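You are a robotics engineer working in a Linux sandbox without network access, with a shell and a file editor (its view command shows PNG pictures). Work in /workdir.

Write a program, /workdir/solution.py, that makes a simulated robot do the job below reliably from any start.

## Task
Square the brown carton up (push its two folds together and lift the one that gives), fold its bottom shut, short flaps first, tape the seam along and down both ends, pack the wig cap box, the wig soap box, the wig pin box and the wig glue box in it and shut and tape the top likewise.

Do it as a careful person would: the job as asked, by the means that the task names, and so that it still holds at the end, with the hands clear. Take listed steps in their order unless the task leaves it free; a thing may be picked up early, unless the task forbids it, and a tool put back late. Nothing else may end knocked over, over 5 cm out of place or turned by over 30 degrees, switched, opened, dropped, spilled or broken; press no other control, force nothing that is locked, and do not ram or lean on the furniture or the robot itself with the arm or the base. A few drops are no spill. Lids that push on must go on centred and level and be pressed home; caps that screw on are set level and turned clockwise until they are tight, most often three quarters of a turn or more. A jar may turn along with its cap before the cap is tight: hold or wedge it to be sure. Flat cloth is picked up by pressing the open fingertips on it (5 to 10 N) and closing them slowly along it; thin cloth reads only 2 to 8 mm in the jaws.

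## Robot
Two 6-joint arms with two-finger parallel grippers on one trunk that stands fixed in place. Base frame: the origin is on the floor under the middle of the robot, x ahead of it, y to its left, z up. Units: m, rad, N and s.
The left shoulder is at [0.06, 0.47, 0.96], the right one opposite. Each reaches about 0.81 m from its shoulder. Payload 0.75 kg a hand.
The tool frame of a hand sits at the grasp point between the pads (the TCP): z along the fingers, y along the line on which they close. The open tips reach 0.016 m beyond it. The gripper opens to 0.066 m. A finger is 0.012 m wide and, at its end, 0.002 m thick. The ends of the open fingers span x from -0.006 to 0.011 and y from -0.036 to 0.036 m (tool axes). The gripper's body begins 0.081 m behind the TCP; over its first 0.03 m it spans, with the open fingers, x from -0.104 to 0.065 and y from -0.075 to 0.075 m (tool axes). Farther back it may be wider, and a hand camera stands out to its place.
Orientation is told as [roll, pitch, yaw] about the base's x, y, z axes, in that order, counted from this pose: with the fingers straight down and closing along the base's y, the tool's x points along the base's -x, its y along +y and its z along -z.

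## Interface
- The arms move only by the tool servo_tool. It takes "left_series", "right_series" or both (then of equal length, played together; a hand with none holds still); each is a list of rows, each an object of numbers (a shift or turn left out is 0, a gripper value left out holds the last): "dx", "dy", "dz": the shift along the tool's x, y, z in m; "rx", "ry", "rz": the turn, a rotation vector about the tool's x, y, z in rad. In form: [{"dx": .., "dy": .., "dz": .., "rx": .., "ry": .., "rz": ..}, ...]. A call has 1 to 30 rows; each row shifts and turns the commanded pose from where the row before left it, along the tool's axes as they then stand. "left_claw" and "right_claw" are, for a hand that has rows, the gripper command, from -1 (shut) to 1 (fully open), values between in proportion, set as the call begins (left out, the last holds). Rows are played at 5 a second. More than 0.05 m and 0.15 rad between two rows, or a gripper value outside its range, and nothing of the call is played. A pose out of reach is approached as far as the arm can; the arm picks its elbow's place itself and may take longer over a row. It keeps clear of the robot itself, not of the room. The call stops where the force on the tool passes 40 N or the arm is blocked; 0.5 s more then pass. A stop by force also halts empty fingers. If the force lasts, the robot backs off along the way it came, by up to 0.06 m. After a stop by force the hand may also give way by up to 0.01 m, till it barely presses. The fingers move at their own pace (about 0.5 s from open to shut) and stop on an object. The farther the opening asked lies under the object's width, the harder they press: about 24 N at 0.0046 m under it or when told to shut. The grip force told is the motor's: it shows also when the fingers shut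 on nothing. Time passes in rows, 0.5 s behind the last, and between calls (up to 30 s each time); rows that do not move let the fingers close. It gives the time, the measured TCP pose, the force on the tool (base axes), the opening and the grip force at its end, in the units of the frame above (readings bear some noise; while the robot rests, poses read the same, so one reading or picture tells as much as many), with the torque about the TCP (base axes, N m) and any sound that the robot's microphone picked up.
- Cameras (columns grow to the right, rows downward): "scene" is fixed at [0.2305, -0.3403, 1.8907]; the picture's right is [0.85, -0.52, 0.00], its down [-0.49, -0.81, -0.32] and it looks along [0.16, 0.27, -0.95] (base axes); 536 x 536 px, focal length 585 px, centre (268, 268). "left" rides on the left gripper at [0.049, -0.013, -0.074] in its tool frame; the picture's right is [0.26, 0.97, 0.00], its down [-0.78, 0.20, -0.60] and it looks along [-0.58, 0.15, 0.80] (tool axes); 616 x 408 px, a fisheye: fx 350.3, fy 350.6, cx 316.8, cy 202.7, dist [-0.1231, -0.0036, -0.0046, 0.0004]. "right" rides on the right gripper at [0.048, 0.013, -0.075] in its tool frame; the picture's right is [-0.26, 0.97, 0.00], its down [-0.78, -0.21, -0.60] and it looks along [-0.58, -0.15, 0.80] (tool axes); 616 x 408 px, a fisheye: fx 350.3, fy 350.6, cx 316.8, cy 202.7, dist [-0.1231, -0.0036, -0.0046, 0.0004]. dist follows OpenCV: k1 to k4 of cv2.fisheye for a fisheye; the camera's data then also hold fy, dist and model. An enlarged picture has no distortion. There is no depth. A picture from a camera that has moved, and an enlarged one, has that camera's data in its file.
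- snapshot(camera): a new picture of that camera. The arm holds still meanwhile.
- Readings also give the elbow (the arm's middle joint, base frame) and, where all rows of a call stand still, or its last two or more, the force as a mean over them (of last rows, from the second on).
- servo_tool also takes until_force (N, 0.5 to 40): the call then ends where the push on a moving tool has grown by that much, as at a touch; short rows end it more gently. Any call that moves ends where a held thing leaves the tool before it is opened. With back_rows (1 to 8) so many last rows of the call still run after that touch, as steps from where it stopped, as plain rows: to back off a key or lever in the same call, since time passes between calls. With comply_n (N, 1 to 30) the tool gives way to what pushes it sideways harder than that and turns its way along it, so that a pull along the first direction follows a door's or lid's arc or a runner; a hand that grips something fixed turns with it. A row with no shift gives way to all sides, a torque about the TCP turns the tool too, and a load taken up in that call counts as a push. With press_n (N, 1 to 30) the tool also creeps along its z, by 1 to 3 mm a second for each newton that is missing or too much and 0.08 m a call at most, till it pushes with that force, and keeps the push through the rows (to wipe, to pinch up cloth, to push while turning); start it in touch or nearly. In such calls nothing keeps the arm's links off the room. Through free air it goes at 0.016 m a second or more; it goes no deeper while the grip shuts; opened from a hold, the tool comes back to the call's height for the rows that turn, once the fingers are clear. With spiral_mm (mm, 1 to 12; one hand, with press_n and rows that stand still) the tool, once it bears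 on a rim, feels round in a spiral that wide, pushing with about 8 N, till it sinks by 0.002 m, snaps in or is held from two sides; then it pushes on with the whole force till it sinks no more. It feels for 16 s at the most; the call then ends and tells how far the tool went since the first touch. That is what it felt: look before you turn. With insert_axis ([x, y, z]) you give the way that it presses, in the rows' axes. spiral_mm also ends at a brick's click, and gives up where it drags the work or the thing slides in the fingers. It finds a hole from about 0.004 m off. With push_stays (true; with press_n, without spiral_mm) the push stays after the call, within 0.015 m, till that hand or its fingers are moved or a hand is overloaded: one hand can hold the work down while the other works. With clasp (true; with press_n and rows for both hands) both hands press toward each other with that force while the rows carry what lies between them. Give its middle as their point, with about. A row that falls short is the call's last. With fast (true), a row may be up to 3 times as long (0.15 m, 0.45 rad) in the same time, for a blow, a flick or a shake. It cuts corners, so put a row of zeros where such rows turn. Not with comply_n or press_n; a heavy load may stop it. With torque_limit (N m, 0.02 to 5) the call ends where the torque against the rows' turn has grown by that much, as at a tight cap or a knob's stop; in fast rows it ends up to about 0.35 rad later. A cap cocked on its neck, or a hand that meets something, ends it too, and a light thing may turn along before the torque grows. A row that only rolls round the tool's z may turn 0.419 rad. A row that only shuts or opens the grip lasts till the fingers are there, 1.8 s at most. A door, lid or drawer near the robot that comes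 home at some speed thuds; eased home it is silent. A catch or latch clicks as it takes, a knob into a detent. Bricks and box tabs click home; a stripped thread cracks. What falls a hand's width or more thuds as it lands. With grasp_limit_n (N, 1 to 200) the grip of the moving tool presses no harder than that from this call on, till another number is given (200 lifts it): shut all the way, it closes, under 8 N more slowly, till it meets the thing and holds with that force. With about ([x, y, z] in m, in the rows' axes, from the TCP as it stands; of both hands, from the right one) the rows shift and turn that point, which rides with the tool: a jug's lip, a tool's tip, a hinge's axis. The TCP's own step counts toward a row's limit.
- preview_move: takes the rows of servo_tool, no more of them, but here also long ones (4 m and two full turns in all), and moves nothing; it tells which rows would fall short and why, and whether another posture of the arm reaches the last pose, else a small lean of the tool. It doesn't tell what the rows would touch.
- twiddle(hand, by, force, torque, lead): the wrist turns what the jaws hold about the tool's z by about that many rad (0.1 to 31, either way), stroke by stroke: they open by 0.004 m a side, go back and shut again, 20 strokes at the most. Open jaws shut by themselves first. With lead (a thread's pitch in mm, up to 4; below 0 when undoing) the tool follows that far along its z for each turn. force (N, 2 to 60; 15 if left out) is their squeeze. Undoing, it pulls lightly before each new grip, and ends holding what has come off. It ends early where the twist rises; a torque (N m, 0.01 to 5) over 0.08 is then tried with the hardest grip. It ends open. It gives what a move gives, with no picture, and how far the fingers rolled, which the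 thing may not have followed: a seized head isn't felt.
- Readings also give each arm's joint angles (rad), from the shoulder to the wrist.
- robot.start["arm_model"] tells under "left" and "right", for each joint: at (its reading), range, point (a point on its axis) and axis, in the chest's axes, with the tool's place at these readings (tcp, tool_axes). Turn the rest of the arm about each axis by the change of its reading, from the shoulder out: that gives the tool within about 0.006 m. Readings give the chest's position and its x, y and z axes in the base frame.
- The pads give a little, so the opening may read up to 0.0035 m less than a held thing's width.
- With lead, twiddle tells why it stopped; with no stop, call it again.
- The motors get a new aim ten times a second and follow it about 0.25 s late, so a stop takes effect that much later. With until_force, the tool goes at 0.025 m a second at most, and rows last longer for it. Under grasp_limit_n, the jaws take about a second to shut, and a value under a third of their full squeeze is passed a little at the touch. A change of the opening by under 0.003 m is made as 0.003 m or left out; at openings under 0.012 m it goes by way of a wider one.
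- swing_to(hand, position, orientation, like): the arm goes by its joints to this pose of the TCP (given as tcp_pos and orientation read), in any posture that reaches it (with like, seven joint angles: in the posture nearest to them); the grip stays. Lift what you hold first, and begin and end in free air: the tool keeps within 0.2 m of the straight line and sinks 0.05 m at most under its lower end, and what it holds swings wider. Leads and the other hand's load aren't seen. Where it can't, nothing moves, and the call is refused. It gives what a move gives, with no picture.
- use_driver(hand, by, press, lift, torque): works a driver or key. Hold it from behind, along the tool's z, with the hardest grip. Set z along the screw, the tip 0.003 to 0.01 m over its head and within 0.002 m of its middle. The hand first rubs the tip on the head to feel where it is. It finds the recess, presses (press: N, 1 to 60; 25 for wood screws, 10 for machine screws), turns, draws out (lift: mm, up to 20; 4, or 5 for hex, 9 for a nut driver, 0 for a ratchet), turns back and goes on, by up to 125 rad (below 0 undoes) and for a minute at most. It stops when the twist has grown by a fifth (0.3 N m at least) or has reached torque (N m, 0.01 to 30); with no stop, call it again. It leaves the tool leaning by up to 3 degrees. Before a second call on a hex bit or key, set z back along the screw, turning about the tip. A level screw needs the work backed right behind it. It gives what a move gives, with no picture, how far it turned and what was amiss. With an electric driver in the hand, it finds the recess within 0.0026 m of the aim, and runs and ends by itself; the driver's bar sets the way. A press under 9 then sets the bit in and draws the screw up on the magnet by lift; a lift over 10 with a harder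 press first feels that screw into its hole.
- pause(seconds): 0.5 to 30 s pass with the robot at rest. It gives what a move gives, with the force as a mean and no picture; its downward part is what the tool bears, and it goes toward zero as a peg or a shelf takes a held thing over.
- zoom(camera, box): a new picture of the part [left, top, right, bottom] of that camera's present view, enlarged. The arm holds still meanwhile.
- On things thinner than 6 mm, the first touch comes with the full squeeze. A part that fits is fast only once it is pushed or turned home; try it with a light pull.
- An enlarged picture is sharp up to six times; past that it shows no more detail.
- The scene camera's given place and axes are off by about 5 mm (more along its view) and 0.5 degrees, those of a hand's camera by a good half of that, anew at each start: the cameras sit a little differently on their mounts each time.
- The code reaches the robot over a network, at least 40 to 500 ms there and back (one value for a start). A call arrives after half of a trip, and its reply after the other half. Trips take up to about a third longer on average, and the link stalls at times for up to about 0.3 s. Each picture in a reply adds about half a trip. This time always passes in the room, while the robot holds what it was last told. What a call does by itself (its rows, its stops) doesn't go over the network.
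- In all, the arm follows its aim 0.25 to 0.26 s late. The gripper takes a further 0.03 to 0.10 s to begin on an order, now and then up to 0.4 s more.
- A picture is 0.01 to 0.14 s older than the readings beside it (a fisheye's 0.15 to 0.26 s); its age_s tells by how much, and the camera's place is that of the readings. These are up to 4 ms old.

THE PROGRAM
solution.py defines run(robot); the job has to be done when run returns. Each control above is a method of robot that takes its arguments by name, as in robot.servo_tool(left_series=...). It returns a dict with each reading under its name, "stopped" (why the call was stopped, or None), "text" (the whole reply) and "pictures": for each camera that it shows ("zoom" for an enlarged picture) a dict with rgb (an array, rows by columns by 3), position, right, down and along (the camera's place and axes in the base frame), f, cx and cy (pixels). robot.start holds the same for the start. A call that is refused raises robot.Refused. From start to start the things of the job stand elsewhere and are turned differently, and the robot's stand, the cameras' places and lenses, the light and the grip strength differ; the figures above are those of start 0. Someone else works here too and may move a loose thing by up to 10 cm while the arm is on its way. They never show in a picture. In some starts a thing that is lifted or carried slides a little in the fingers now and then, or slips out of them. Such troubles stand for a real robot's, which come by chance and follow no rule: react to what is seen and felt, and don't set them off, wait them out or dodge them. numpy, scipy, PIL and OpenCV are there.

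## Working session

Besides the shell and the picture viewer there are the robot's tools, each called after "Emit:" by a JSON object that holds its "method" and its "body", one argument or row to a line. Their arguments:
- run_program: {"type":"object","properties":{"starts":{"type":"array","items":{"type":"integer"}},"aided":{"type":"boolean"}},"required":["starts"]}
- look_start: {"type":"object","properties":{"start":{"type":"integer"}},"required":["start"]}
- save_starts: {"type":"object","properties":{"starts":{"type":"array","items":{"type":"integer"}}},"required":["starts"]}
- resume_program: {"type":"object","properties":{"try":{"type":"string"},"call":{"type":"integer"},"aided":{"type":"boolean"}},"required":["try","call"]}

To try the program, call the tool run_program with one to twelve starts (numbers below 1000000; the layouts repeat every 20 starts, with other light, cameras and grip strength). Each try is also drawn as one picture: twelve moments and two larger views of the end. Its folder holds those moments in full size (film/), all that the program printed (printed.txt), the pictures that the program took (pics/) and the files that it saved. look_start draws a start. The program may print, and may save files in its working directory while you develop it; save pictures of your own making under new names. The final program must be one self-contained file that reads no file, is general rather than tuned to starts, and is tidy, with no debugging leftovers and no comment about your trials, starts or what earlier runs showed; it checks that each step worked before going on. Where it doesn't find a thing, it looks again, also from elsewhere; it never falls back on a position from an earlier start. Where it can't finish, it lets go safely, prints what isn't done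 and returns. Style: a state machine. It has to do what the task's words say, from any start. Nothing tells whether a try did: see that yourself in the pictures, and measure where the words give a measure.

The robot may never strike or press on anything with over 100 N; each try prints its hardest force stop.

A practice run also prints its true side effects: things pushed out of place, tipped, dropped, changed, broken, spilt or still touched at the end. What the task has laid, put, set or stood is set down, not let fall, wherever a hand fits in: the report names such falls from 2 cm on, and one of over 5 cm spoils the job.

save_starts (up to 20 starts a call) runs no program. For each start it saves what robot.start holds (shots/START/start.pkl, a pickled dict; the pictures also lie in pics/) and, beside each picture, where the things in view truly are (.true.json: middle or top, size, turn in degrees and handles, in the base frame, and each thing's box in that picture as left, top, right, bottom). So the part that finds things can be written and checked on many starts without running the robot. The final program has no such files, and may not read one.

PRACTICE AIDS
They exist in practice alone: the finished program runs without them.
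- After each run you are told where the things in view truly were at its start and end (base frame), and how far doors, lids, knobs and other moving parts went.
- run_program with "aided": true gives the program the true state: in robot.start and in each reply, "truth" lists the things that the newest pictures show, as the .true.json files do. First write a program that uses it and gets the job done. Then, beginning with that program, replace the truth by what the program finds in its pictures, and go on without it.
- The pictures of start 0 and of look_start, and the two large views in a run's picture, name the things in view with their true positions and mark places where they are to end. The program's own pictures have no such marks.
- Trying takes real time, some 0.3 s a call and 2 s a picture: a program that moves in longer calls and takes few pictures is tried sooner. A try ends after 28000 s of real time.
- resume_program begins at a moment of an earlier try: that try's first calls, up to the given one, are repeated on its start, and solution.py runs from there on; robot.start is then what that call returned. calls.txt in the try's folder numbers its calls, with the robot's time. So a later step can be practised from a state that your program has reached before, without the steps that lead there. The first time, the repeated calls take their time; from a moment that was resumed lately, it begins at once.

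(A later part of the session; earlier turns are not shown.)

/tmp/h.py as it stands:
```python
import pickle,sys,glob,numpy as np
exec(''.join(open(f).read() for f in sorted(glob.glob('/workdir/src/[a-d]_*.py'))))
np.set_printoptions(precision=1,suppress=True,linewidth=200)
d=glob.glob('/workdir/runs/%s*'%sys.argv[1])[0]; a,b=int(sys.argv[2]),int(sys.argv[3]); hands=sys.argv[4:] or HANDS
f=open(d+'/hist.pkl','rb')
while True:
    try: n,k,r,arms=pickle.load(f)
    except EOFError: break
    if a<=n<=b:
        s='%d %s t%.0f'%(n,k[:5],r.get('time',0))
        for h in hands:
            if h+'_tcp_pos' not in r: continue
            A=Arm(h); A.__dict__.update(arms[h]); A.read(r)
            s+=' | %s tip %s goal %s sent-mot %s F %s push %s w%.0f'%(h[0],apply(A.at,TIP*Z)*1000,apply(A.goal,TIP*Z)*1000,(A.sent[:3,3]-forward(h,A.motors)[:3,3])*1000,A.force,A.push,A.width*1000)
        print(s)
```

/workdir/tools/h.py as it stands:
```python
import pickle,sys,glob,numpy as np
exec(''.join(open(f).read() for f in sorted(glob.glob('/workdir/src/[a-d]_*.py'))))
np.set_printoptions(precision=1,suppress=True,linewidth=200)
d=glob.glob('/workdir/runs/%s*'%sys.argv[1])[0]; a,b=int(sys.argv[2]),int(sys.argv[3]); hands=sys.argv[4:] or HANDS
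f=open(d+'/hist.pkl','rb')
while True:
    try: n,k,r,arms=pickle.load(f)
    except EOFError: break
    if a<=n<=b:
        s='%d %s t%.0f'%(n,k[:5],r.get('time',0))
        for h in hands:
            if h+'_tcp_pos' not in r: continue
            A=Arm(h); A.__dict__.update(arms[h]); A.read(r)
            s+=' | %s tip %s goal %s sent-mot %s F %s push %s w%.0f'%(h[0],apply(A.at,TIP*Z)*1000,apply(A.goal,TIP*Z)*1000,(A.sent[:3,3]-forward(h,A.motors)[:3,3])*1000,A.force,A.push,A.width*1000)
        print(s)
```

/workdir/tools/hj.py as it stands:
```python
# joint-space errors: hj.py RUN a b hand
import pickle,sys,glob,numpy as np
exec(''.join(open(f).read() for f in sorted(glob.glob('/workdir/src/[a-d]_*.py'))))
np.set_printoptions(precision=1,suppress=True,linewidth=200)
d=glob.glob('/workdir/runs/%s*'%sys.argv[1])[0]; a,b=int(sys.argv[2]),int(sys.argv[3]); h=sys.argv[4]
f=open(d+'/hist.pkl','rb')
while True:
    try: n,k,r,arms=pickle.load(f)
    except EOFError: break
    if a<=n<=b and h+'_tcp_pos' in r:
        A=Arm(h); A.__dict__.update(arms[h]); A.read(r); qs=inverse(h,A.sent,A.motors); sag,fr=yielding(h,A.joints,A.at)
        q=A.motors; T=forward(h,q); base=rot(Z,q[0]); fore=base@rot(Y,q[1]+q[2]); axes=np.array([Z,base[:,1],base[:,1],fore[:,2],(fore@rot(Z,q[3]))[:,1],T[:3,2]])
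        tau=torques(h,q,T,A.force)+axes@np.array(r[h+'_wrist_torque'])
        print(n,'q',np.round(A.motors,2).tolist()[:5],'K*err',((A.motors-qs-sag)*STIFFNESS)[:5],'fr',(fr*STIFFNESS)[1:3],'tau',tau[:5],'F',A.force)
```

```bash
cd /workdir && grep -h calibrated runs/09[1-3]_start*/log.txt | cut -c1-260; for r in 093_start2 093_start13 093_start0 093_start9 093_start3 093_start6; do echo $r; grep -m5 FOUND runs/$r/log.txt | cut -c1-120; done
```

```text
    calibrated 4234 8786 [array([-0.94,  0.19, -0.07,  3.26,  0.11, -1.59, -0.02, -1.79, -1.65,  0.07, -0.01, -0.01]), array([ 0.84,  0.31, -0.21, -1.72,  0.05, -0.79,  2.73,  1.18, -3.08,  0.  , -0.04, -0.  ])]
    calibrated 3868 8326 [array([ 0.05, -0.06,  0.11, -1.09,  0.13, -1.03, -0.21, -2.71, -0.33, -0.03,  0.01, -0.01]), array([ 0.35,  0.44, -0.57, -1.63,  1.77, -3.96, -2.44,  1.65, -1.94,  0.12, -0.01, -0.02])]
    calibrated 5247 9834 [array([ 0.77, -0.04, -0.01, -2.46, -0.22, -3.04, -0.63, -0.43, -0.54, -0.01, -0.14, -0.02]), array([ 0.79,  0.62, -0.7 , -2.16,  0.18, -2.37, -3.2 ,  2.59,  3.69, -0.17, -0.19, -0.01])]
    calibrated 3913 9150 [array([-1.05, -0.22,  0.25,  1.91, -1.47, -0.94, -2.43, -0.29,  2.9 ,  0.1 ,  0.3 , -0.01]), array([-0.12,  0.3 , -0.42, -0.14,  0.61, -3.53,  1.23,  1.36, -0.71, -0.08, -0.01, -0.02])]
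    calibrated 3765 8742 [array([-0.06, -0.07,  0.45,  0.13,  0.75, -1.75, -5.03,  2.57,  4.52,  0.08,  0.32, -0.01]), array([ 0.09,  0.2 ,  0.1 , -0.36,  1.47, -2.82, -2.1 ,  0.57,  1.42,  0.11, -0.03, -0.02])]
    calibrated 5273 9811 [array([ 0.73, -0.02, -0.05, -2.46, -0.2 , -3.04, -0.75, -0.53, -0.7 , -0.01, -0.12, -0.02]), array([ 0.8 ,  0.69, -0.76, -2.18,  0.21, -2.36, -2.79,  2.57,  3.59, -0.17, -0.25, -0.01])]
    calibrated 4233 8915 [array([ 1.53,  0.19, -0.43, -2.91,  1.46, -0.32, -4.44,  1.12, -1.36,  0.49,  0.17, -0.  ]), array([ 1.17,  0.13,  0.11, -2.58, -1.84,  1.21, -0.58,  0.79,  3.41, -0.01,  0.41,  0.01])]
    calibrated 3923 9024 [array([-1.02, -0.2 ,  0.27,  1.92, -1.53, -0.92, -2.39, -0.41,  3.33,  0.08,  0.32, -0.01]), array([-0.15,  0.24, -0.34, -0.13,  0.55, -3.53,  0.97,  1.08,  0.09, -0.14,  0.03, -0.02])]
    calibrated 4232 8779 [array([-0.87, -0.13,  0.67,  3.53,  2.49, -0.9 , -0.9 , -1.26, -3.15,  0.29, -0.08, -0.01]), array([ 0.97,  0.1 , -0.06, -1.4 ,  1.01,  0.59, -2.36,  0.22,  2.74, -0.1 , -0.06,  0.  ])]
    calibrated 3854 8824 [array([-0.1 ,  0.03,  0.35,  0.13,  0.76, -1.81, -5.12,  2.35,  4.68,  0.08,  0.35, -0.01]), array([ 0.04,  0.21,  0.15, -0.37,  1.45, -2.79, -2.21,  0.78,  1.35,  0.1 , -0.02, -0.02])]
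    calibrated 3383 8173 [array([ 0.08,  0.2 , -0.09, -0.03, -0.17, -4.58,  0.67,  0.87, -1.06, -0.18,  0.07, -0.03]), array([ 0.33,  0.28,  0.18, -0.63, -2.11, -1.18, -2.83,  1.26, -2.87,  0.13,  0.02, -0.01])]
    calibrated 5237 9794 [array([ 0.72, -0.07, -0.03, -2.45, -0.18, -2.99, -0.85, -0.13, -0.62, -0.04, -0.16, -0.02]), array([ 0.8 ,  0.66, -0.76, -2.17,  0.23, -2.35, -2.79,  2.65,  3.65, -0.15, -0.27, -0.01])]
093_start2
  FOUND red tape gun 496,314,773 y-0 q0.94 | true 505,308,773 y-1.0 t0
  FOUND wig cap box 382,-369,761 y103 q0.64 | true 386,-372,761 y-78.0 t0
  FOUND wig soap box 466,-347,760 y104 q0.79 | true 470,-351,760 y-76.0 t0
  FOUND wig pin box 546,-327,758 y107 q0.43 | true 549,-331,758 y-75.0 t0
  FOUND wig glue box 614,-308,759 y106 q0.61 | true 619,-313,759 y-73.0 t0
093_start13
  FOUND red tape gun 363,435,773 y-7 q0.85 | true 358,437,773 y-5.0 t0
  FOUND wig cap box 249,-207,761 y73 q0.31 | true 250,-207,761 y-107.0 t0
  FOUND wig soap box 335,-229,760 y75 q0.70 | true 333,-228,760 y-105.0 t0
  FOUND wig pin box 414,-250,758 y76 q0.38 | true 413,-249,758 y-103.0 t0
  FOUND wig glue box 482,-268,759 y77 q0.30 | true 482,-267,759 y-102.0 t0
093_start0
  FOUND red tape gun 501,413,773 y4 q0.94 | true 501,411,773 y3.0 t0
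  FOUND wig cap box 396,-273,761 y100 q0.42 | true 391,-276,761 y-79.0 t0
  FOUND wig soap box 481,-253,760 y102 q0.58 | true 475,-256,760 y-78.0 t0
  FOUND wig pin box 561,-234,758 y105 q0.25 | true 555,-238,758 y-76.0 t0
  FOUND wig glue box 629,-217,759 y106 q0.49 | true 625,-222,759 y-75.0 t0
093_start9
  FOUND red tape gun 404,417,773 y-4 q0.91 | true 401,418,773 y-4.0 t0
  FOUND wig cap box 280,-202,761 y84 q0.61 | true 278,-202,761 y-97.0 t0
  FOUND wig soap box 367,-209,760 y85 q0.75 | true 364,-209,760 y-95.0 t0
  FOUND wig pin box 449,-216,758 y86 q0.37 | true 446,-216,758 y-94.0 t0
  FOUND wig glue box 519,-222,759 y88 q0.70 | true 517,-222,759 y-92.0 t0
093_start3
  FOUND red tape gun 498,506,773 y-2 q0.72 | true 502,509,773 y-2.0 t0
  FOUND wig cap box 381,-88,761 y88 q0.40 | true 386,-88,761 y-92.0 t0
  FOUND wig soap box 467,-88,760 y90 q0.73 | true 472,-87,760 y-90.0 t0
  FOUND wig pin box 549,-88,758 y92 q0.38 | true 554,-87,758 y-89.0 t0
  FOUND wig glue box 619,-88,759 y92 q0.39 | true 626,-86,759 y-87.0 t0
093_start6
  FOUND red tape gun 363,509,773 y-2 q0.90 | true 362,507,773 y-2.0 t0
  FOUND wig cap box 221,-113,761 y90 q0.34 | true 219,-114,761 y-91.0 t0
  FOUND wig soap box 308,-110,760 y91 q0.65 | true 305,-112,760 y-89.0 t0
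  FOUND wig pin box 391,-107,758 y92 q0.38 | true 387,-109,758 y-87.0 t0
  FOUND wig glue box 461,-106,759 y94 q0.35 | true 459,-107,759 y-86.0 t0
```

```bash
cd /workdir && cat src/e_eyes.py; G=1 F=1 P=1 python3 tools/sl.py 093_start2 140 200 | cut -c1-230; ls runs/093_start2 | head -5; ls runs/093_start2/film runs/093_start2/pics 2>/dev/null | head
```

```text
# ---------------------------------------------------------------- pictures

FINGER = np.array([(-6, -1, -2), (6, -1, -2), (6, 3, -2), (-6, 3, -2), (-24, 5, 72), (24, 5, 72), (24, 30, 58), (20, 42, 80),
                   (-30, 9, 100), (-20, 50, 100)]) / 1000


class View:
    """A picture from a hand's camera, whose axes are the picture's right, its down and the line of sight."""

    def __init__(self, picture, arm, gains, hidden):
        self.rgb, self.gains, self.hidden = picture["rgb"], gains, hidden
        self.hand, self.motors, self.width = arm.hand, arm.motors, arm.width
        axes = Rotation.from_matrix(np.column_stack([picture[name] for name in ("right", "down", "along")])).as_matrix()
        self.mount = inv(forward(arm.hand, arm.motors)) @ pose(picture["position"], axes)
        self.focal = np.array([picture["f"], picture.get("fy", picture["f"])])
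        self.centre = np.array([picture["cx"], picture["cy"]]) - 0.5
        self.angles = np.linspace(0, 1.25, 500)
        self.radii = self.angles * (1 + sum(k * self.angles ** (2 * i + 2) for i, k in enumerate(picture["dist"])))
        self.errors, self.T = arm.errors, self.placed(arm.errors)

    def placed(self, errors):
        return forward(self.hand, self.motors + errors[:6]) @ pose(errors[6:9], rot(errors[9:])) @ self.mount

    def pixels(self, points):
        """Column and row at which points show; far outside of the picture for those behind the camera."""
        local = (points - self.T[:3, 3]) @ self.T[:3, :3]
        aside = np.hypot(local[..., 0], local[..., 1]) + 1e-12
        radius = np.interp(np.arctan2(aside, local[..., 2]), self.angles, self.radii, right=2.0)
        return self.centre + self.focal * local[..., :2] * (radius / aside)[..., None]

    def rays(self, pixels):
        """The directions of pixels, in the camera's axes."""
        plane = (pixels - self.centre) / self.focal
        radius = np.linalg.norm(plane, axis=-1, keepdims=True) + 1e-12
        angle = np.interp(radius, self.radii, self.angles)
        return np.concatenate([plane / radius * np.sin(angle), np.cos(angle)], -1)

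    def outline(self, points):
        """Pixels all round the outline of a convex solid; none if it reaches too far behind the camera."""
        rays = unit(points - self.T[:3, 3])
        local = rays @ aim(rays.mean(0), self.T[:3, 1])
        if rays.mean(0) @ self.T[:3, 2] < 0.2 or local[:, 2].min() < 0.1:
            return np.zeros((0, 2))
        hull = rays[cv2.convexHull((local[:, :2] / local[:, 2:]).astype(np.float32), returnPoints=False)[:, 0]]
        hull = np.r_[hull, hull[:1]]
        along = np.r_[0, np.cumsum(np.linalg.norm(np.diff(hull, axis=0), axis=1))]
        steps = np.linspace(0, along[-1], 241)
        return self.pixels(self.T[:3, 3] + np.column_stack([np.interp(steps, along, side) for side in hull.T]))

    def free(self):
        """Which pixels show the room, hidden neither by the hand's own fingers nor by the blocks given as hidden."""
        mask = np.zeros(self.rgb.shape[:2], np.uint8)
        cv2.circle(mask, self.centre.astype(int), int(0.89 * self.focal[0]), 1, -1)
        tool = forward(self.hand, self.motors + self.errors[:6])
        fingers = [apply(tool, (FINGER + self.width / 2 * Y) * [1, side, -1] + TIP * Z) for side in (1, -1)]
        for solid in fingers + [apply(T, SIGNS * half) for T, half in self.hidden]:
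            ring = self.outline(solid)
            if len(ring):
                cv2.fillPoly(mask, [ring.astype(np.int32)], 0)
        return cv2.erode(mask, disc(3))


WOOD = np.float32([205, 162, 114])


def blur(picture, sigma):
    return cv2.GaussianBlur(picture, (0, 0), sigma)


def disc(radius):
    return cv2.getStructuringElement(cv2.MORPH_ELLIPSE, (2 * radius + 1,) * 2)


def white_balance(views):
    """The gains that give the wood in some pictures of the table its usual colour."""
    pixels = np.concatenate([view.rgb[view.free() > 0][::16] for view in views]).astype(np.float32)
    red, green, blue = pixels.T
    return WOOD / np.median(pixels[(red > 110) & (red < 240) & (red > 1.1 * green) & (green > 1.22 * blue)], 0)


def read_out(picture, pixels):
    """A picture's values at a two-dimensional array of places; zero outside of it."""
    return cv2.remap(picture, pixels.astype(np.float32), None, cv2.INTER_LINEAR)


# ---------------------------------------------------------------- finding the arms' own errors

USUAL_ERRORS = np.r_[rad([0.8, 0.6, 0.8, 2.5, 2.5, 3]), [0.003] * 3, [0.004] * 3]


def marks(view):
    """Distinct spots of a picture: their pixels, and descriptions to know them again by."""
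    grey = cv2.resize(cv2.cvtColor(view.rgb, cv2.COLOR_RGB2GRAY), None, fx=2, fy=2, interpolation=cv2.INTER_CUBIC)
    spots, looks = cv2.SIFT_create(2000, contrastThreshold=0.02).detectAndCompute(grey, None)
    return np.array([spot.pt for spot in spots]) / 2 - 0.375, np.sqrt(looks / (looks.sum(1, keepdims=True) + 1e-6))


class Sightings:
    """Spots that show in two of some views, each with the numbers of these views and its rays from them."""

    def __init__(self, views, most=70):
        found, rows = [marks(view) for view in views], []
        for a, b in zip(*np.triu_indices(len(views), 1)):
            likeness = found[a][1] @ found[b][1].T
            best = likeness.argmax(1)
            second, first = np.partition(likeness, -2, axis=1)[:, -2:].T
            sure = (1 - first < 0.6 * (1 - second)) & (likeness.argmax(0)[best] == np.arange(len(best)))
            here, there = found[a][0][sure], found[b][0][best[sure]]
            picks = np.random.default_rng(0).permutation(np.flatnonzero(np.linalg.norm(here - there, axis=1) > 4))[:most]
            rows.append(np.c_[np.tile([a, b], (len(picks), 1)), views[a].rays(here[picks]), views[b].rays(there[picks])])
        rows = np.concatenate(rows)
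        self.views, self.pairs, self.rays = views, rows[:, :2].astype(int), rows[:, 2:].reshape(-1, 2, 3)

    def lines(self, errors):
        cameras = np.array([view.placed(errors[view.hand]) for view in self.views])[self.pairs]
        return cameras[..., :3, 3], np.einsum("npij,npj->npi", cameras[..., :3, :3], self.rays)

    def misses(self, errors):
        """The angle by which the two rays of each spot pass each other."""
        origins, rays = self.lines(errors)
        base = unit(origins[:, 1] - origins[:, 0])
        spread = (np.cross(rays, base[:, None]) ** 2).sum((1, 2))
        return (np.cross(rays[:, 0], rays[:, 1]) * base).sum(1) / np.sqrt(spread + 1e-4)

    def fit(self):
        """The errors of the arms that make the rays meet, and how many pairs of rays then do."""
        def named(values):
            return dict(zip(HANDS, values.reshape(2, -1) * USUAL_ERRORS))

        def cost(values, scale):
            miss = self.misses(named(values)) / scale
            return np.r_[0.5 * np.sign(miss) * np.sqrt(np.log1p(miss ** 2)), values]

        values = np.zeros(2 * len(USUAL_ERRORS))
        for scale in (0.03, 0.008, 0.002, 0.001):
            values = least_squares(cost, values, args=(scale,), max_nfev=12).x
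        return named(values), int((np.abs(self.misses(named(values))) < 0.002).sum())

    def points(self, errors):
        """Where the spots are, as far as their rays meet at a good angle."""
        origins, rays = self.lines(errors)
        normal = np.cross(rays[:, 0], rays[:, 1])
        far = (np.cross(origins[:, 1] - origins[:, 0], rays[:, 1]) * normal).sum(1) / (normal ** 2).sum(1)
        good = (np.abs(self.misses(errors)) < 0.002) & (np.linalg.norm(normal, axis=1) > 0.15) & (far > 0.1)
        return (origins[:, 0] + far[:, None] * rays[:, 0])[good]
===== 093_start2 
fetch@142 
  left (0, 40) cost 0.1 gap 130 graze inf travel left 0.5 2 
  FOUND red tape gun 494,314,773 y0 q0.92 | true 505,308,773 y-1.0 t0 
  left 0 cost 0.4 gap 23 graze inf travel left 1.5 2 
  FOUND red tape gun 491,314,773 y-0 q0.68 | true 505,308,773 y-1.0 t0 **TROUBLE a move was stopped: stopped in row 3 (left hand): force at 40 N (the ** retreat@152 look@155 
  left (0, 300) cost 0.4 gap 221 graze inf travel left 1.5 2 
  right (0, 0) cost 0.1 gap 201 graze inf travel right 0.5 2 {389,92,866 az34 co93 52,103,55,107 q0.12 !TRUE 398,88,866 az33 co93 51,95,51,94} 
fetch@163 
  left (0, 320) cost 0.2 gap 146 graze inf travel left 0.5 2 
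  FOUND red tape gun 495,313,773 y0 q0.94 | true 505,308,773 y-1.0 t0 
  left 0 cost 0.3 gap 23 graze inf travel left 1.5 2 
  FOUND red tape gun 507,315,773 y0 q0.71 | true 505,308,773 y-1.0 t0 **TROUBLE the tape gun has been moved** retreat@172 look@175 
  left (0, 300) cost 0.4 gap 225 graze inf travel left 1.3 2 
  right (0, 0) cost 0.1 gap 201 graze inf travel right 0.5 2 {389,92,866 az33 co92 53,103,58,107 q0.12 !TRUE 398,88,866 az33 co93 51,95,51,94} 
fetch@183 
  left (0, 300) cost 0.1 gap 155 graze inf travel left 0.5 2 
  FOUND red tape gun 495,313,773 y0 q0.93 | true 505,308,773 y-1.0 t0 
  left 0 cost 0.2 gap 23 graze inf travel left 1.5 2 
  FOUND red tape gun 500,315,773 y0 q0.71 | true 505,308,773 y-1.0 t0 
  [196] gripped L m -1,0,1 w21.8 | gun pinch -104,-14,5 pivot 0 play -1.3 roller -304,4,-144 lean 90 own -93 90 grip 18.5 
  [197] lifted L m 2,-2,0 w21.8 | gun pinch -102,-12,1 pivot 103 play 0.2 roller -304,-48,-94 lean 23 own 1 27 grip 19.4 
  [198] hangs L m 0,-2,1 w22.0 | gun pinch -103,-12,-1 pivot 131 play -0.3 roller -210,-107,-121 lean -1 own -0 -1 grip 6.5 
  [200] stands L m 1,1,-2 w21.8 | gun pinch -101,-13,0 pivot 130 play -0.4 roller -216,-95,-165 lean 11 own 20 -1 grip 21.5
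calls.txt
ck_0.pkl
ck_103.pkl
ck_111.pkl
ck_119.pkl
runs/093_start2/film:
00_0s.png
01_34s.png
02_80s.png
03_128s.png
04_231s.png
05_301s.png
06_414s.png
07_527s.png
08_723s.png
```

```bash
cd /workdir && python3 tools/h.py 093_start2 145 156 left | cut -c1-200; python3 tools/hj.py 093_start2 149 153 left; python3 tools/h.py 093_start2 192 197 left | cut -c1-200; sed -n 149,154p runs/093_start2/calls.txt | cut -c1-200
```

```text
145 pause t299 | l tip [465.5 366.9 973.4] goal [463.8 366.8 975.2] sent-mot [ 1.8 -1.3  6.3] F [-18.1   5.6  -5.8] push [0. 0. 0.] w66
146 snaps t0
147 swing t301 | l tip [374.7 310.  919.9] goal [463.8 366.8 975.2] sent-mot [96.9 57.4 57.6] F [14.7 -6.7  0.4] push [0. 0. 0.] w66
148 servo t302 | l tip [397.8 297.1 843.3] goal [399. 296. 843.] sent-mot [ 5.9 -3.9  3.5] F [-12.6   6.6   1.9] push [0. 0. 0.] w50
149 servo t304 | l tip [407.8 288.4 823.6] goal [399. 296. 806.] sent-mot [ -8.2   6.5 -18.3] F [ 4.2 -1.1 25.9] push [0. 0. 0.] w50
150 pause t305 | l tip [407.9 287.5 823.5] goal [399. 296. 806.] sent-mot [ -8.3   7.3 -18.2] F [ 0.8 -1.3 25.7] push [0. 0. 0.] w50
151 snaps t0
152 servo t306 | l tip [417.3 278.  820.6] goal [399. 296. 773.] sent-mot [-17.   16.2 -49.2] F [-6.   1.6  2.8] push [0. 0. 0.] w50
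153 servo t307 | l tip [417.2 278.3 821. ] goal [417.3 278.  820.6] sent-mot [ 4.  -2.2  9.4] F [-0.5  0.6  3.4] push [0. 0. 0.] w50
154 servo t309 | l tip [412.3 284.3 886.8] goal [412.8 281.3 890.3] sent-mot [ 6.1 -3.4 22.8] F [-1.5  0.1 -9.3] push [0. 0. 0.] w50
155 servo t311 | l tip [412.7 284.3 887.8] goal [412.8 281.3 890.3] sent-mot [ 5.7 -3.4 21.8] F [ 0.  -1.6 -9.5] push [0. 0. 0.] w50
156 servo t312 | l tip [386.9 298.3 967.9] goal [386.3 295.4 970.3] sent-mot [ 2.  -1.7 19.7] F [-0.2  0.3 -8.5] push [0. 0. 0.] w50
149 q [-0.46, 0.31, 1.93, -0.07, 0.8] K*err [-0.1 -6.  -8.5 -0.7  0.6] fr [2.  2.8] tau [  0.2 -11.7  -8.9  -0.7  -2. ] F [ 4.2 -1.1 25.9]
150 q [-0.46, 0.31, 1.93, -0.07, 0.79] K*err [-0.3 -6.  -8.3 -0.8  0.2] fr [2.  2.8] tau [ -0.6 -11.3  -7.9  -1.   -1.5] F [ 0.8 -1.3 25.7]
152 q [-0.47, 0.32, 1.93, -0.08, 0.72] K*err [ -1.  -13.5 -13.9  -1.7   3.1] fr [2.  2.8] tau [-0.7 -1.2  0.8 -0.4  0.4] F [-6.   1.6  2.8]
153 q [-0.47, 0.32, 1.93, -0.08, 0.73] K*err [-0.1 -0.1 -0.2  0.1  0.2] fr [2.  2.8] tau [ 0.1 -1.5 -0.8 -0.3 -0.1] F [-0.5  0.6  3.4]
192 snaps t0
193 servo t357 | l tip [398.1 294.4 772.6] goal [400.  295.5 773. ] sent-mot [1.7 0.7 0.5] F [ 4.1 -2.3  6. ] push [0. 0. 0.] w50
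194 servo t358 | l tip [398.6 297.7 771.1] goal [400.  295.5 773. ] sent-mot [ 6.4 -1.8  4.6] F [-10.8   5.    3.2] push [0. 0. 0.] w50
195 servo t359 | l tip [400.2 296.2 773.4] goal [400.  295.5 773. ] sent-mot [10.4 -5.4 17.5] F [ 1.3 -1.5 -7. ] push [0. 0. 0.] w50
196 servo t362 | l tip [401.4 296.  774.4] goal [400.  295.5 773. ] sent-mot [ 9.3 -5.2 16.4] F [-1.9  1.8 -2.6] push [0. 0. 0.] w22
197 servo t366 | l tip [ 509.   336.1 1039.9] goal [ 512.1  335.5 1039.4] sent-mot [ 7.3  0.  15.2] F [-14.5   5.1  -8.6] push [0. 0. 3.] w22
149 303.6 s servo_tool
150 304.7 s pause
151 304.8 s snapshot
152 306.2 s servo_tool
153 307.3 s servo_tool
154 308.9 s servo_tool
```

```bash
cd /workdir && G=1 P=1 C=1 F=1 python3 tools/sl.py 093_start2 360 432 | cut -c1-230; cat tools/p.py; python3 tools/p.py 093_start2 380 425 "tape gun" left | cut -c1-160
```

```text
===== 093_start2 
  [364] held L m 1,1,1 w22.1 | gun pinch -49,-22,4 pivot 129 play -3.1 roller -27,18,81 lean -3 own -3 3 grip 27.7 
  left 0 cost 0.5 gap 23 graze inf travel left 1.0 3 
  [366] above L m 0,0,0 w22.1 | gun pinch -47,-13,4 pivot 129 play -2.6 roller -211,-97,-116 lean 10 own 18 0 grip 27.7 
  [367] stands L m 0,1,2 w22.1 | gun pinch -47,-13,4 pivot 130 play -2.2 roller -215,-94,-165 lean 10 own 18 0 grip 28.0 
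  [368] open L m 0,1,0 w26.3 | gun pinch -42,-12,4 pivot 132 play -9.4 roller -202,-75,-164 lean 5 own 12 -0 grip 0.9 
  [369] slid L m 1,0,-6 w23.7 | gun pinch -40,-12,7 pivot 129 play -5.6 roller -144,-100,-114 lean -9 own 19 -16 grip 19.7 
  [370] shut L m 1,0,-6 w23.7 | gun pinch -40,-12,7 pivot 129 play -6.0 roller -141,-100,-113 lean -10 own 18 -17 grip 19.6 
  [371] tilted L m 0,1,-3 w23.7 | gun pinch -46,-12,5 pivot 129 play -6.0 roller -128,-122,-126 lean 8 own 3 7 grip 20.0 
  [373] lies L m 1,0,0 w22.0 | gun pinch -37,-13,14 pivot 165 play 0.8 roller 52,-235,-177 lean -72 own -9 -75 grip 10.0 
  [375] left L m -1,0,0 w45.0 | gun pinch -55,-14,-70 pivot 169 play 1.5 roller 54,-235,-171 lean -77 own -5 -79 grip 0.0 
  left (0, 300) cost 0.2 gap 153 graze inf travel left 1.5 2 
  FOUND red tape gun 420,295,773 y-27 q0.15 | true 352,307,778 y180.0 t169 
  left (0, 300) cost 0.1 gap 123 graze inf travel left 0.5 2 
  FOUND red tape gun 426,291,773 y-29 q0.14 | true 352,307,778 y180.0 t169 
  left (0, 280) cost 0.0 gap 193 graze inf travel left 0.5 2 
  FOUND red tape gun 329,305,773 y126 q0.41 | true 352,307,778 y180.0 t169 inspect@388 
  left (0, 240) cost 0.4 gap 149 graze inf travel left 0.5 2 
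  right (0, 160) cost 0.4 gap 104 graze inf travel right 0.5 2 {389,93,866 az33 co93 90,127,90,106 q0.07 !TRUE 400,91,866 az32 co92 90,95,90,94} tape [0.8333 1.     1.    ] 
turn_over@395 
  left (8, 60) cost 11.5 gap -0 graze 34 travel left 30.2 3 **TROUBLE the left hand finds no free way** retreat@395 look@398 
  left (0, 240) cost 0.1 gap 168 graze inf travel left 0.5 2 
  right (0, 200) cost 0.3 gap 208 graze inf travel right 0.5 2 {391,94,866 az33 co93 90,127,90,106 q0.10 !TRUE 400,91,866 az32 co92 90,95,90,94} 
turn_over@405 
  left (8, 60) cost 11.4 gap -0 graze 34 travel left 15.7 3 
  right (35, -12, 0) cost 1.5 gap 102 graze 22 travel right 2.0 2 
  [411] 1 L m -1,2,2 w52 R m -1,0,-3 w0 | true 400,92,867 az32 co92 fl 90,95,90,94 HEARD thud 
  [412] slice(2, -2, None) L m -1,1,1 w52 R m 0,-1,-2 w0 | true 406,91,867 az31 ez 9,5,0 co92 fl 90,94,90,94 
  [413] -2 L m 0,1,1 w52 R m 0,-1,-2 w0 | true 408,93,854 az32 ez -8,-5,0 co88 fl 0,0,0,0 
  [414] -1 L m 0,-1,-2 w52 R m 0,0,-2 w0 | true 408,94,853 az-149 ez -9,-5,0 co88 fl 0,0,0,0 look@414 
  left (0, 180) cost 0.7 gap 198 graze inf travel left 1.5 2 
  right (0, 240) cost 0.4 gap 156 graze inf travel right 2.0 2 {400,97,855 az32 co91 90,127,90,106 q0.06 !TRUE 408,94,853 az31 co92 90,94,90,94} 
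turn_over@423 
  left (8, 75) cost 31.6 gap -18 graze 34 travel left 24.3 2 
  right (45, -12, 0) cost 2.2 gap 79 graze 16 travel right 2.0 2 
  [428] 1 L m -1,2,3 w52 R m -1,1,-1 w0 | true 409,95,856 az31 ez 9,5,0 co92 fl 90,94,90,94 
  [429] slice(2, -2, None) L m -1,0,0 w52 R m 0,0,-3 w0 | true 407,93,803 az31 co88 fl 0,0,0,0 
  [430] -2 L m 0,1,1 w52 R m 2,1,1 w0 | true 410,94,792 az32 co88 fl 0,0,0,0 
  [431] -1 L m 1,-1,-1 w52 R m 0,1,2 w0 | true 409,95,792 az-148 ez 0,0,-10 co92 fl 90,93,90,93 look@431 
  left (0, 180) cost 0.7 gap 133 graze inf travel left 2.1 2 
  right (0, 260) cost 0.4 gap 155 graze inf travel right 1.9 2 {398,100,792 az32 co89 -2,-1,0,1 q0.11 !TRUE 409,95,792 az32 co88 0,0,0,0}
import pickle,sys,glob,numpy as np
np.set_printoptions(precision=1,suppress=True,linewidth=200)
d=glob.glob('/workdir/runs/%s*'%sys.argv[1])[0]; a,b=int(sys.argv[2]),int(sys.argv[3]); name=sys.argv[4]; h=sys.argv[5]
f=open(d+'/hist.pkl','rb')
while True:
    try: n,k,r,arms=pickle.load(f)
    except EOFError: break
    if a<=n<=b:
        t=[t for t in r.get('truth',[]) if name in t['name']]
        print(n,k[:6],r.get('time'),np.array(r.get(h+'_tcp_pos',[]))*1000,r.get(h+'_contact_force'),r.get(h+'_grip_width'),[(x['centre'],x['yaw'],x.get('tilt')) for x in t])
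380 snapsh None [] None None [([0.352, 0.307, 0.778], 180.0, 169)]
381 swing_ 652.8 [422.3 367.1 957.1] [16.0, 3.3, -1.2] 0.066 [([0.352, 0.307, 0.778], 180.0, 169)]
382 servo_ 653.6 [420.4 366.8 960.6] [15.9, 1.9, -1.3] 0.066 [([0.352, 0.307, 0.778], 180.0, 169)]
383 pause 654.8 [420.1 366.7 960.4] [15.1, 2.7, -0.9] 0.066 [([0.352, 0.307, 0.778], 180.0, 169)]
384 snapsh None [] None None [([0.352, 0.307, 0.778], 180.0, 169)]
385 swing_ 656.6 [415.1 521.4 961.4] [-11.7, -7.7, -2.1] 0.066 [([0.352, 0.307, 0.778], 180.0, 169)]
386 servo_ 657.4 [415.9 523.5 958.2] [-12.0, -8.3, -2.2] 0.066 [([0.352, 0.307, 0.778], 180.0, 169)]
387 pause 658.5 [416.2 523.9 958.1] [-11.0, -8.4, -2.1] 0.066 [([0.352, 0.307, 0.778], 180.0, 169)]
388 snapsh None [] None None [([0.352, 0.307, 0.778], 180.0, 169)]
389 swing_ 660.6 [ 493.9  336.4 1041.6] [-15.5, -2.3, -0.4] 0.066 [([0.352, 0.307, 0.778], 180.0, 169)]
390 servo_ 661.5 [ 495.7  334.2 1036.2] [-15.4, -1.7, 0.8] 0.066 [([0.352, 0.307, 0.778], 180.0, 169)]
391 swing_ 664.3 [ 496.2  334.  1036.5] [-11.3, -1.0, 0.4] 0.066 [([0.352, 0.307, 0.778], 180.0, 169)]
392 servo_ 665.1 [ 496.3  334.1 1036.4] [-10.6, -0.5, 0.1] 0.066 [([0.352, 0.307, 0.778], 180.0, 169)]
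393 pause 666.2 [ 496.4  334.  1036.4] [-10.3, -1.1, 0.7] 0.066 [([0.352, 0.307, 0.778], 180.0, 169)]
394 snapsh None [] None None [([0.352, 0.307, 0.778], 180.0, 169)]
395 snapsh None [] None None [([0.352, 0.307, 0.778], 180.0, 169)]
396 servo_ 681.4 [ 497.1  333.9 1036.7] [3.6, 0.1, -0.3] 0.066 [([0.352, 0.307, 0.778], 180.0, 169)]
397 servo_ 682.8 [ 495.1  381.8 1068. ] [-1.1, -1.7, -8.7] 0.066 [([0.352, 0.307, 0.778], 180.0, 169)]
398 servo_ 684.2 [ 495.2  382.5 1069.1] [-0.8, -2.3, -7.2] 0.066 [([0.352, 0.307, 0.778], 180.0, 169)]
399 swing_ 686.2 [ 323.3  346.6 1120.3] [9.6, 4.9, 3.9] 0.066 [([0.352, 0.307, 0.778], 180.0, 169)]
400 servo_ 687.1 [ 321.   345.7 1121. ] [9.1, 1.0, 4.0] 0.066 [([0.352, 0.307, 0.778], 180.0, 169)]
401 swing_ 688.9 [ 320.8  345.7 1120.8] [9.3, -0.9, 1.9] 0.066 [([0.352, 0.307, 0.778], 180.0, 169)]
402 servo_ 689.7 [ 320.7  345.7 1120.7] [8.6, -1.3, 1.5] 0.066 [([0.352, 0.307, 0.778], 180.0, 169)]
403 pause 690.8 [ 320.6  345.7 1120.6] [8.6, -0.3, 1.3] 0.066 [([0.352, 0.307, 0.778], 180.0, 169)]
404 snapsh None [] None None [([0.352, 0.307, 0.778], 180.0, 169)]
405 snapsh None [] None None [([0.352, 0.307, 0.778], 180.0, 169)]
406 swing_ 696.4 [ 423.2  436.9 1450.5] [-10.7, -1.9, -9.1] 0.066 []
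407 swing_ 698.7 [325.4 225.9 945.6] [5.2, -4.0, 8.8] 0.066 [([0.352, 0.307, 0.778], 180.0, 169)]
408 servo_ 699.9 [341.  206.2 856.8] [-3.9, 3.3, 12.7] 0.052 [([0.349, 0.306, 0.781], -180.0, 164)]
409 swing_ 702.7 [341.6 205.4 855.8] [-1.6, 1.9, 8.9] 0.052 [([0.347, 0.305, 0.781], 180.0, 163)]
410 servo_ 704.5 [341.6 205.2 855.9] [-1.8, 0.9, 10.4] 0.052 [([0.347, 0.305, 0.781], 180.0, 163)]
411 servo_ 705.9 [356.6 187.2 861. ] [-11.2, 16.8, -5.1] 0.052 []
412 servo_ 710.4 [350.3 175.6 882.4] [-10.9, 9.8, 10.3] 0.052 []
413 servo_ 711.7 [351.9 176.4 866.7] [-12.2, 11.9, 13.0] 0.052 []
414 servo_ 712.9 [338.3 194.8 863.1] [5.3, -5.2, 2.9] 0.052 []
415 servo_ 714.5 [317.6 216.1 945.5] [7.0, -6.5, -12.7] 0.052 []
416 swing_ 717.5 [ 306.8  330.5 1099.3] [1.7, 1.0, -7.7] 0.052 []
417 servo_ 718.8 [ 306.6  330.7 1105.7] [1.9, -4.4, -6.1] 0.066 []
418 servo_ 720.9 [ 306.7  330.4 1106.6] [3.1, -2.2, -5.2] 0.066 []
419 swing_ 723.1 [ 306.9  330.6 1107.6] [1.6, -2.6, -4.2] 0.066 []
420 servo_ 724.4 [ 306.9  330.6 1108.1] [3.3, -2.3, -3.2] 0.066 []
421 pause 725.5 [ 307.   330.4 1108.2] [2.8, -1.8, -1.8] 0.066 []
422 snapsh None [] None None []
423 snapsh None [] None None []
424 swing_ 742.2 [343.1 200.1 911.2] [5.1, -2.8, 3.4] 0.066 []
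425 servo_ 743.2 [339.6 202.9 865. ] [-5.0, 1.7, 10.5] 0.052 []
```

```bash
cd /workdir && grep -n -A14 '^\s*\[366 ' runs/093_start2/log.txt | cut -c1-260; for r in 092_start9 092_start13 092_start3 093_start13 093_start2; do echo == $r; G=1 python3 tools/sl.py $r | grep -E "stands|open|slid|shut|HELD" | cut -c1-150; done
```

```text
276:[366 t632] above L m 0,0,0 F 5,-17,-6 w22.1 R m -1,1,0 F 13,-2,-2 w65.7 | gun pinch -47,-13,4 pivot 129 play -2.6 roller -211,-97,-116 lean 10 axis -48,32,0 own 18 0 grip 27.7
277-[367 t634] stands L m 0,1,2 F 1,2,7 w22.1 R m -1,1,0 F 13,-2,-2 w65.7 | gun pinch -47,-13,4 pivot 130 play -2.2 roller -215,-94,-165 lean 10 axis -48,32,0 own 18 0 grip 28.0
278-[368 t634] open L m 0,1,0 F 0,0,5 w26.3 R m -1,1,0 F 11,-2,-2 w65.7 | gun pinch -42,-12,4 pivot 132 play -9.4 roller -202,-75,-164 lean 5 axis -52,25,0 own 12 -0 grip 0.9
279-[369 t637] slid L m 1,0,-6 F 7,-20,-11 w23.7 R m -2,1,0 F 10,-2,-1 w65.7 | gun pinch -40,-12,7 pivot 129 play -5.6 roller -144,-100,-114 lean -9 axis -52,18,-16 own 19 -16 grip 19.7
280-[370 t638] shut L m 1,0,-6 F 8,-18,-3 w23.7 R m -2,1,0 F 9,-1,-1 w65.7 | gun pinch -40,-12,7 pivot 129 play -6.0 roller -141,-100,-113 lean -10 axis -51,19,-17 own 18 -17 grip 19.6
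281-[371 t640] tilted L m 0,1,-3 F -2,15,-5 w23.7 R m -2,1,0 F 9,-2,-1 w65.7 | gun pinch -46,-12,5 pivot 129 play -6.0 roller -128,-122,-126 lean 8 axis -52,23,7 own 3 7 grip 20.0
282-[373 t644] lies L m 1,0,0 F 7,-13,3 w22.0 R m -2,1,0 F 6,-1,0 w65.7 | gun pinch -37,-13,14 pivot 165 play 0.8 roller 52,-235,-177 lean -72 axis -11,10,-55 own -9 -75 grip 10.0
283-[375 t647] left L m -1,0,0 F 2,-2,-9 w45.0 R m -2,1,0 F 5,-2,0 w65.7 | gun pinch -55,-14,-70 pivot 169 play 1.5 roller 54,-235,-171 lean -77 axis -8,7,-56 own -5 -79 grip 0.0
284-    left (0, 300) cost 0.2 gap 153 graze inf [ 0.09  0.26  1.63 -0.67  1.47 -0.51] [ 0.09  0.26  1.63 -0.67  1.47 -0.51]
285-    travel left 1.5 2
286-  FOUND red tape gun 420,295,773 y-27 q0.15 | true 352,307,778 y180.0 t169
287-    left (0, 300) cost 0.1 gap 123 graze inf [ 0.06  0.13  1.94 -0.7   1.32 -0.41] [ 0.06  0.13  1.94 -0.7   1.32 -0.41]
288-    travel left 0.5 2
289-  FOUND red tape gun 426,291,773 y-29 q0.14 | true 352,307,778 y180.0 t169
290-    left (0, 280) cost 0.0 gap 193 graze inf [ 0.51  0.18  1.89 -0.67  1.47 -0.39] [ 0.51  0.18  1.89 -0.67  1.47 -0.39]
== 092_start9
  [160] stands L m -1,0,1 w21.7 | gun pinch -107,-19,10 pivot 132 play -0.2 roller -237,-199,-164 lean 10 own 21 -2 grip 19.5 
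  [161] open L m -1,1,-1 w25.8 | gun pinch -105,-22,17 pivot 131 play -1.1 roller -235,-197,-165 lean 11 own 20 -0 grip 0.3 
  [162] slid L m 1,0,0 w25.8 | gun pinch -47,-21,15 pivot 130 play -1.2 roller -236,-199,-165 lean 11 own 20 -0 grip 0.3 
  [164] lifted L m 1,-1,0 w21.7 | gun pinch -46,-20,15 pivot 130 play -0.7 roller -234,-199,-125 lean 11 own 20 -0 grip 33.3 HELD -43,-20,15 132,0 q0.
put_back@205 HELD -44,-21,16 135,0 q0.88 
  [217] stands L m -1,2,5 w21.7 | gun pinch -46,-19,16 pivot 135 play -0.5 roller -244,-193,-165 lean 13 own 21 1 grip 32.9 
  [218] open L m 1,0,-2 w25.8 | gun pinch -39,-21,9 pivot 135 play 0.2 roller -247,-193,-165 lean 13 own 21 0 grip 0.5 
  [219] slid L m 0,0,-1 w25.8 | gun pinch -95,-22,3 pivot 110 play -0.7 roller -247,-195,-165 lean 12 own 20 0 grip 0.3 
  [220] shut L m 0,0,-1 w21.7 | gun pinch -95,-19,4 pivot 110 play 0.2 roller -248,-196,-165 lean 12 own 21 0 grip 20.0 
  [266] stands L m 1,1,0 w21.7 | gun pinch -106,-20,9 pivot 131 play -0.6 roller -261,-172,-165 lean 13 own 20 -0 grip 19.8 
  [267] open L m 2,2,-2 w25.8 | gun pinch -105,-22,15 pivot 129 play -1.2 roller -259,-173,-165 lean 13 own 20 0 grip 0.1 
  [268] slid L m 0,1,0 w25.8 | gun pinch -46,-21,12 pivot 130 play -1.3 roller -261,-176,-165 lean 13 own 20 0 grip 0.7 
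  [270] lifted L m 1,-1,-1 w21.7 | gun pinch -44,-20,11 pivot 130 play -0.6 roller -258,-175,-124 lean 12 own 20 -0 grip 33.0 HELD -42,-20,11 131,0 q0
put_back@309 HELD -41,-20,10 131,-2 q0.91 
  [321] stands L m 0,4,7 w21.7 | gun pinch -45,-20,11 pivot 130 play -1.2 roller -261,-171,-165 lean 14 own 20 1 grip 32.7 
  [322] open L m 2,2,-1 w25.8 | gun pinch -38,-21,6 pivot 130 play -0.6 roller -262,-172,-165 lean 13 own 20 0 grip 0.1 
  [323] slid L m 0,-1,-1 w25.8 | gun pinch -93,-22,6 pivot 109 play -2.0 roller -263,-172,-165 lean 13 own 19 0 grip 0.1 
  [324] shut L m 0,0,-2 w21.7 | gun pinch -93,-20,5 pivot 109 play -1.1 roller -264,-173,-165 lean 13 own 20 0 grip 19.7 
  [357] stands L m 1,-1,-1 w21.7 | gun pinch -106,-20,10 pivot 131 play -0.7 roller -249,-177,-165 lean 13 own 20 -1 grip 19.4 
  [358] open L m 1,0,-2 w25.8 | gun pinch -105,-22,13 pivot 130 play -0.9 roller -250,-178,-165 lean 13 own 20 -0 grip 0.2 
  [359] slid L m 0,0,2 w25.8 | gun pinch -48,-21,13 pivot 130 play -1.2 roller -251,-179,-165 lean 13 own 20 -0 grip 0.3 
  [361] lifted L m -1,-2,1 w21.7 | gun pinch -48,-20,13 pivot 130 play -0.6 roller -250,-180,-126 lean 13 own 20 0 grip 33.1 HELD -45,-21,14 131,0 q0.
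put_back@400 HELD -45,-20,12 135,0 q0.91 
  [412] stands L m 0,2,6 w21.7 | gun pinch -48,-20,13 pivot 134 play -0.2 roller -258,-175,-164 lean 15 own 21 2 grip 32.5 
  [413] open L m 1,1,0 w25.8 | gun pinch -42,-22,7 pivot 134 play -0.1 roller -258,-175,-165 lean 14 own 21 0 grip 0.2 
  [414] slid L m 1,1,-1 w25.8 | gun pinch -95,-22,6 pivot 109 play -0.5 roller -258,-176,-165 lean 14 own 20 0 grip 0.4 
  [415] shut L m 0,1,-1 w22.0 | gun pinch -95,-20,5 pivot 109 play -0.4 roller -258,-176,-165 lean 14 own 21 0 grip 19.6 
  [461] stands L m -1,0,1 w21.7 | gun pinch -107,-20,8 pivot 132 play -0.4 roller -246,-198,-164 lean 11 own 21 -2 grip 19.0 
  [462] open L m 0,0,-1 w25.8 | gun pinch -107,-21,15 pivot 131 play -0.1 roller -248,-200,-165 lean 13 own 21 -0 grip 0.3 
  [463] slid L m 1,0,1 w25.8 | gun pinch -48,-21,14 pivot 130 play 0.0 roller -249,-201,-165 lean 13 own 21 -0 grip 0.1 
  [465] lifted L m 0,-1,0 w21.7 | gun pinch -47,-20,14 pivot 130 play 0.2 roller -247,-199,-126 lean 13 own 21 -0 grip 32.8 HELD -45,-21,15 131,1 q0.8
  [476] held L m 1,1,1 w21.7 | gun pinch -46,-19,16 pivot 130 play -0.1 roller -29,-6,81 lean -0 own -0 -0 grip 32.7 **GIVE UP tape the roller has cau
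  [491] stands L m -1,2,5 w21.7 | gun pinch -47,-19,14 pivot 131 play 0.0 roller -254,-193,-165 lean 14 own 21 1 grip 32.6 
  [492] open L m 0,2,1 w25.8 | gun pinch -43,-22,8 pivot 131 play 0.0 roller -256,-192,-165 lean 14 own 21 0 grip 0.1 
  [493] slid L m 1,1,-1 w25.8 | gun pinch -95,-22,3 pivot 110 play -0.4 roller -257,-194,-165 lean 13 own 21 0 grip 0.0 
  [494] shut L m 0,1,-1 w21.7 | gun pinch -95,-20,3 pivot 110 play 0.1 roller -257,-194,-165 lean 14 own 21 0 grip 20.0 
== 092_start13
  [203] stands L m 0,2,2 w22.0 | gun pinch -108,-19,10 pivot 131 play -1.1 roller -238,-197,-165 lean 13 own 20 -0 grip 17.1 
  [204] open L m 0,3,2 w26.0 | gun pinch -108,-20,14 pivot 130 play -1.1 roller -238,-199,-165 lean 13 own 20 0 grip 0.2 
  [205] slid L m 0,0,2 w26.0 | gun pinch -48,-20,11 pivot 130 play -1.6 roller -240,-200,-165 lean 13 own 19 0 grip 0.3 
  [207] lifted L m -1,-1,-1 w21.8 | gun pinch -47,-18,10 pivot 130 play -0.3 roller -240,-203,-127 lean 13 own 20 -0 grip 28.4 HELD -46,-17,6 131,0 q0
put_back@249 HELD -50,-18,6 129,-2 q0.92 
  [262] stands L m 1,1,2 w21.8 | gun pinch -50,-18,10 pivot 129 play -1.2 roller -234,-202,-165 lean 13 own 20 -0 grip 28.7 
  [263] open L m 0,0,-1 w25.7 | gun pinch -46,-20,8 pivot 129 play -2.1 roller -235,-201,-165 lean 13 own 19 0 grip 0.5 
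  [264] slid L m 0,-1,0 w25.7 | gun pinch -94,-20,11 pivot 110 play -1.9 roller -236,-201,-165 lean 13 own 19 0 grip 0.1 
  [265] shut L m 0,-1,0 w22.0 | gun pinch -95,-18,11 pivot 110 play -0.9 roller -237,-202,-165 lean 13 own 20 0 grip 17.3 
== 092_start3
== 093_start13
  [161] stands L m 0,2,2 w22.0 | gun pinch -108,-18,10 pivot 131 play -0.3 roller -229,-205,-165 lean 12 own 20 -1 grip 16.7 
  [162] open L m 0,2,2 w26.0 | gun pinch -108,-20,17 pivot 130 play -0.8 roller -228,-206,-165 lean 13 own 20 -0 grip 0.3 
  [163] slid L m -1,0,0 w26.0 | gun pinch -45,-20,15 pivot 130 play -1.6 roller -230,-207,-165 lean 13 own 19 0 grip 0.1 
  [165] lifted L m -1,-1,0 w22.0 | gun pinch -47,-19,16 pivot 129 play -0.4 roller -231,-208,-127 lean 14 own 20 1 grip 29.7 HELD -49,-18,11 130,0 q0.
put_back@206 HELD -59,-18,12 127,-2 q0.91 
  [219] stands L m 1,3,4 w22.0 | gun pinch -59,-19,16 pivot 129 play -1.1 roller -228,-205,-165 lean 13 own 20 -0 grip 29.0 
  [220] open L m 2,3,-2 w25.7 | gun pinch -55,-20,16 pivot 128 play -0.5 roller -229,-206,-165 lean 13 own 20 -0 grip 0.2 
  [221] slid L m 0,-1,-1 w25.7 | gun pinch -94,-20,13 pivot 110 play -1.6 roller -230,-207,-165 lean 13 own 19 0 grip 0.5 
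  [222] shut L m 0,-1,-1 w22.0 | gun pinch -94,-18,12 pivot 110 play -0.7 roller -230,-207,-165 lean 13 own 20 0 grip 17.3 
== 093_start2
  [200] stands L m 1,1,-2 w21.8 | gun pinch -101,-13,0 pivot 130 play -0.4 roller -216,-95,-165 lean 11 own 20 -1 grip 21.5 
  [201] open L m 0,1,-3 w25.7 | gun pinch -102,-16,8 pivot 129 play -0.7 roller -216,-98,-165 lean 12 own 20 0 grip 0.3 
  [202] slid L m -1,1,1 w25.7 | gun pinch -46,-15,5 pivot 130 play 0.4 roller -223,-105,-165 lean 13 own 22 0 grip 0.1 
  [204] lifted L m -2,-1,0 w21.8 | gun pinch -45,-13,5 pivot 129 play 0.8 roller -220,-104,-126 lean 12 own 21 0 grip 28.2 HELD -47,-17,12 131,0 q0.88
put_back@245 HELD -49,-17,13 131,-3 q0.88 
  [258] stands L m 1,2,3 w22.1 | gun pinch -47,-13,5 pivot 131 play -3.0 roller -213,-91,-165 lean 10 own 18 0 grip 27.6 
  [259] open L m 1,1,0 w26.1 | gun pinch -42,-14,3 pivot 130 play -5.9 roller -210,-83,-164 lean 10 own 15 0 grip 0.4 
  [260] slid L m 0,-1,-1 w26.1 | gun pinch -89,-15,-1 pivot 109 play -4.9 roller -212,-85,-164 lean 10 own 16 0 grip 0.5 
  [261] shut L m 0,0,-1 w22.6 | gun pinch -88,-13,-2 pivot 109 play -4.7 roller -211,-83,-164 lean 9 own 16 0 grip 19.9 
  [310] stands L m 1,1,-1 w21.8 | gun pinch -103,-14,-3 pivot 132 play -0.5 roller -215,-97,-164 lean 10 own 21 -2 grip 21.3 
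  [311] open L m 0,1,-1 w25.7 | gun pinch -104,-15,3 pivot 131 play -0.7 roller -215,-98,-165 lean 11 own 21 -0 grip 0.3 
  [312] slid L m 0,1,1 w25.7 | gun pinch -45,-15,3 pivot 131 play -0.7 roller -216,-101,-165 lean 11 own 20 -0 grip 0.1 
  [314] lifted L m -1,-2,0 w21.8 | gun pinch -45,-12,4 pivot 130 play -0.9 roller -214,-100,-126 lean 11 own 20 0 grip 27.9 HELD -48,-15,13 133,0 q0.8
put_back@354 HELD -50,-16,14 130,-3 q0.88 
  [367] stands L m 0,1,2 w22.1 | gun pinch -47,-13,4 pivot 130 play -2.2 roller -215,-94,-165 lean 10 own 18 0 grip 28.0 
  [368] open L m 0,1,0 w26.3 | gun pinch -42,-12,4 pivot 132 play -9.4 roller -202,-75,-164 lean 5 own 12 -0 grip 0.9 
  [369] slid L m 1,0,-6 w23.7 | gun pinch -40,-12,7 pivot 129 play -5.6 roller -144,-100,-114 lean -9 own 19 -16 grip 19.7 
  [370] shut L m 1,0,-6 w23.7 | gun pinch -40,-12,7 pivot 129 play -6.0 roller -141,-100,-113 lean -10 own 18 -17 grip 19.6 
```

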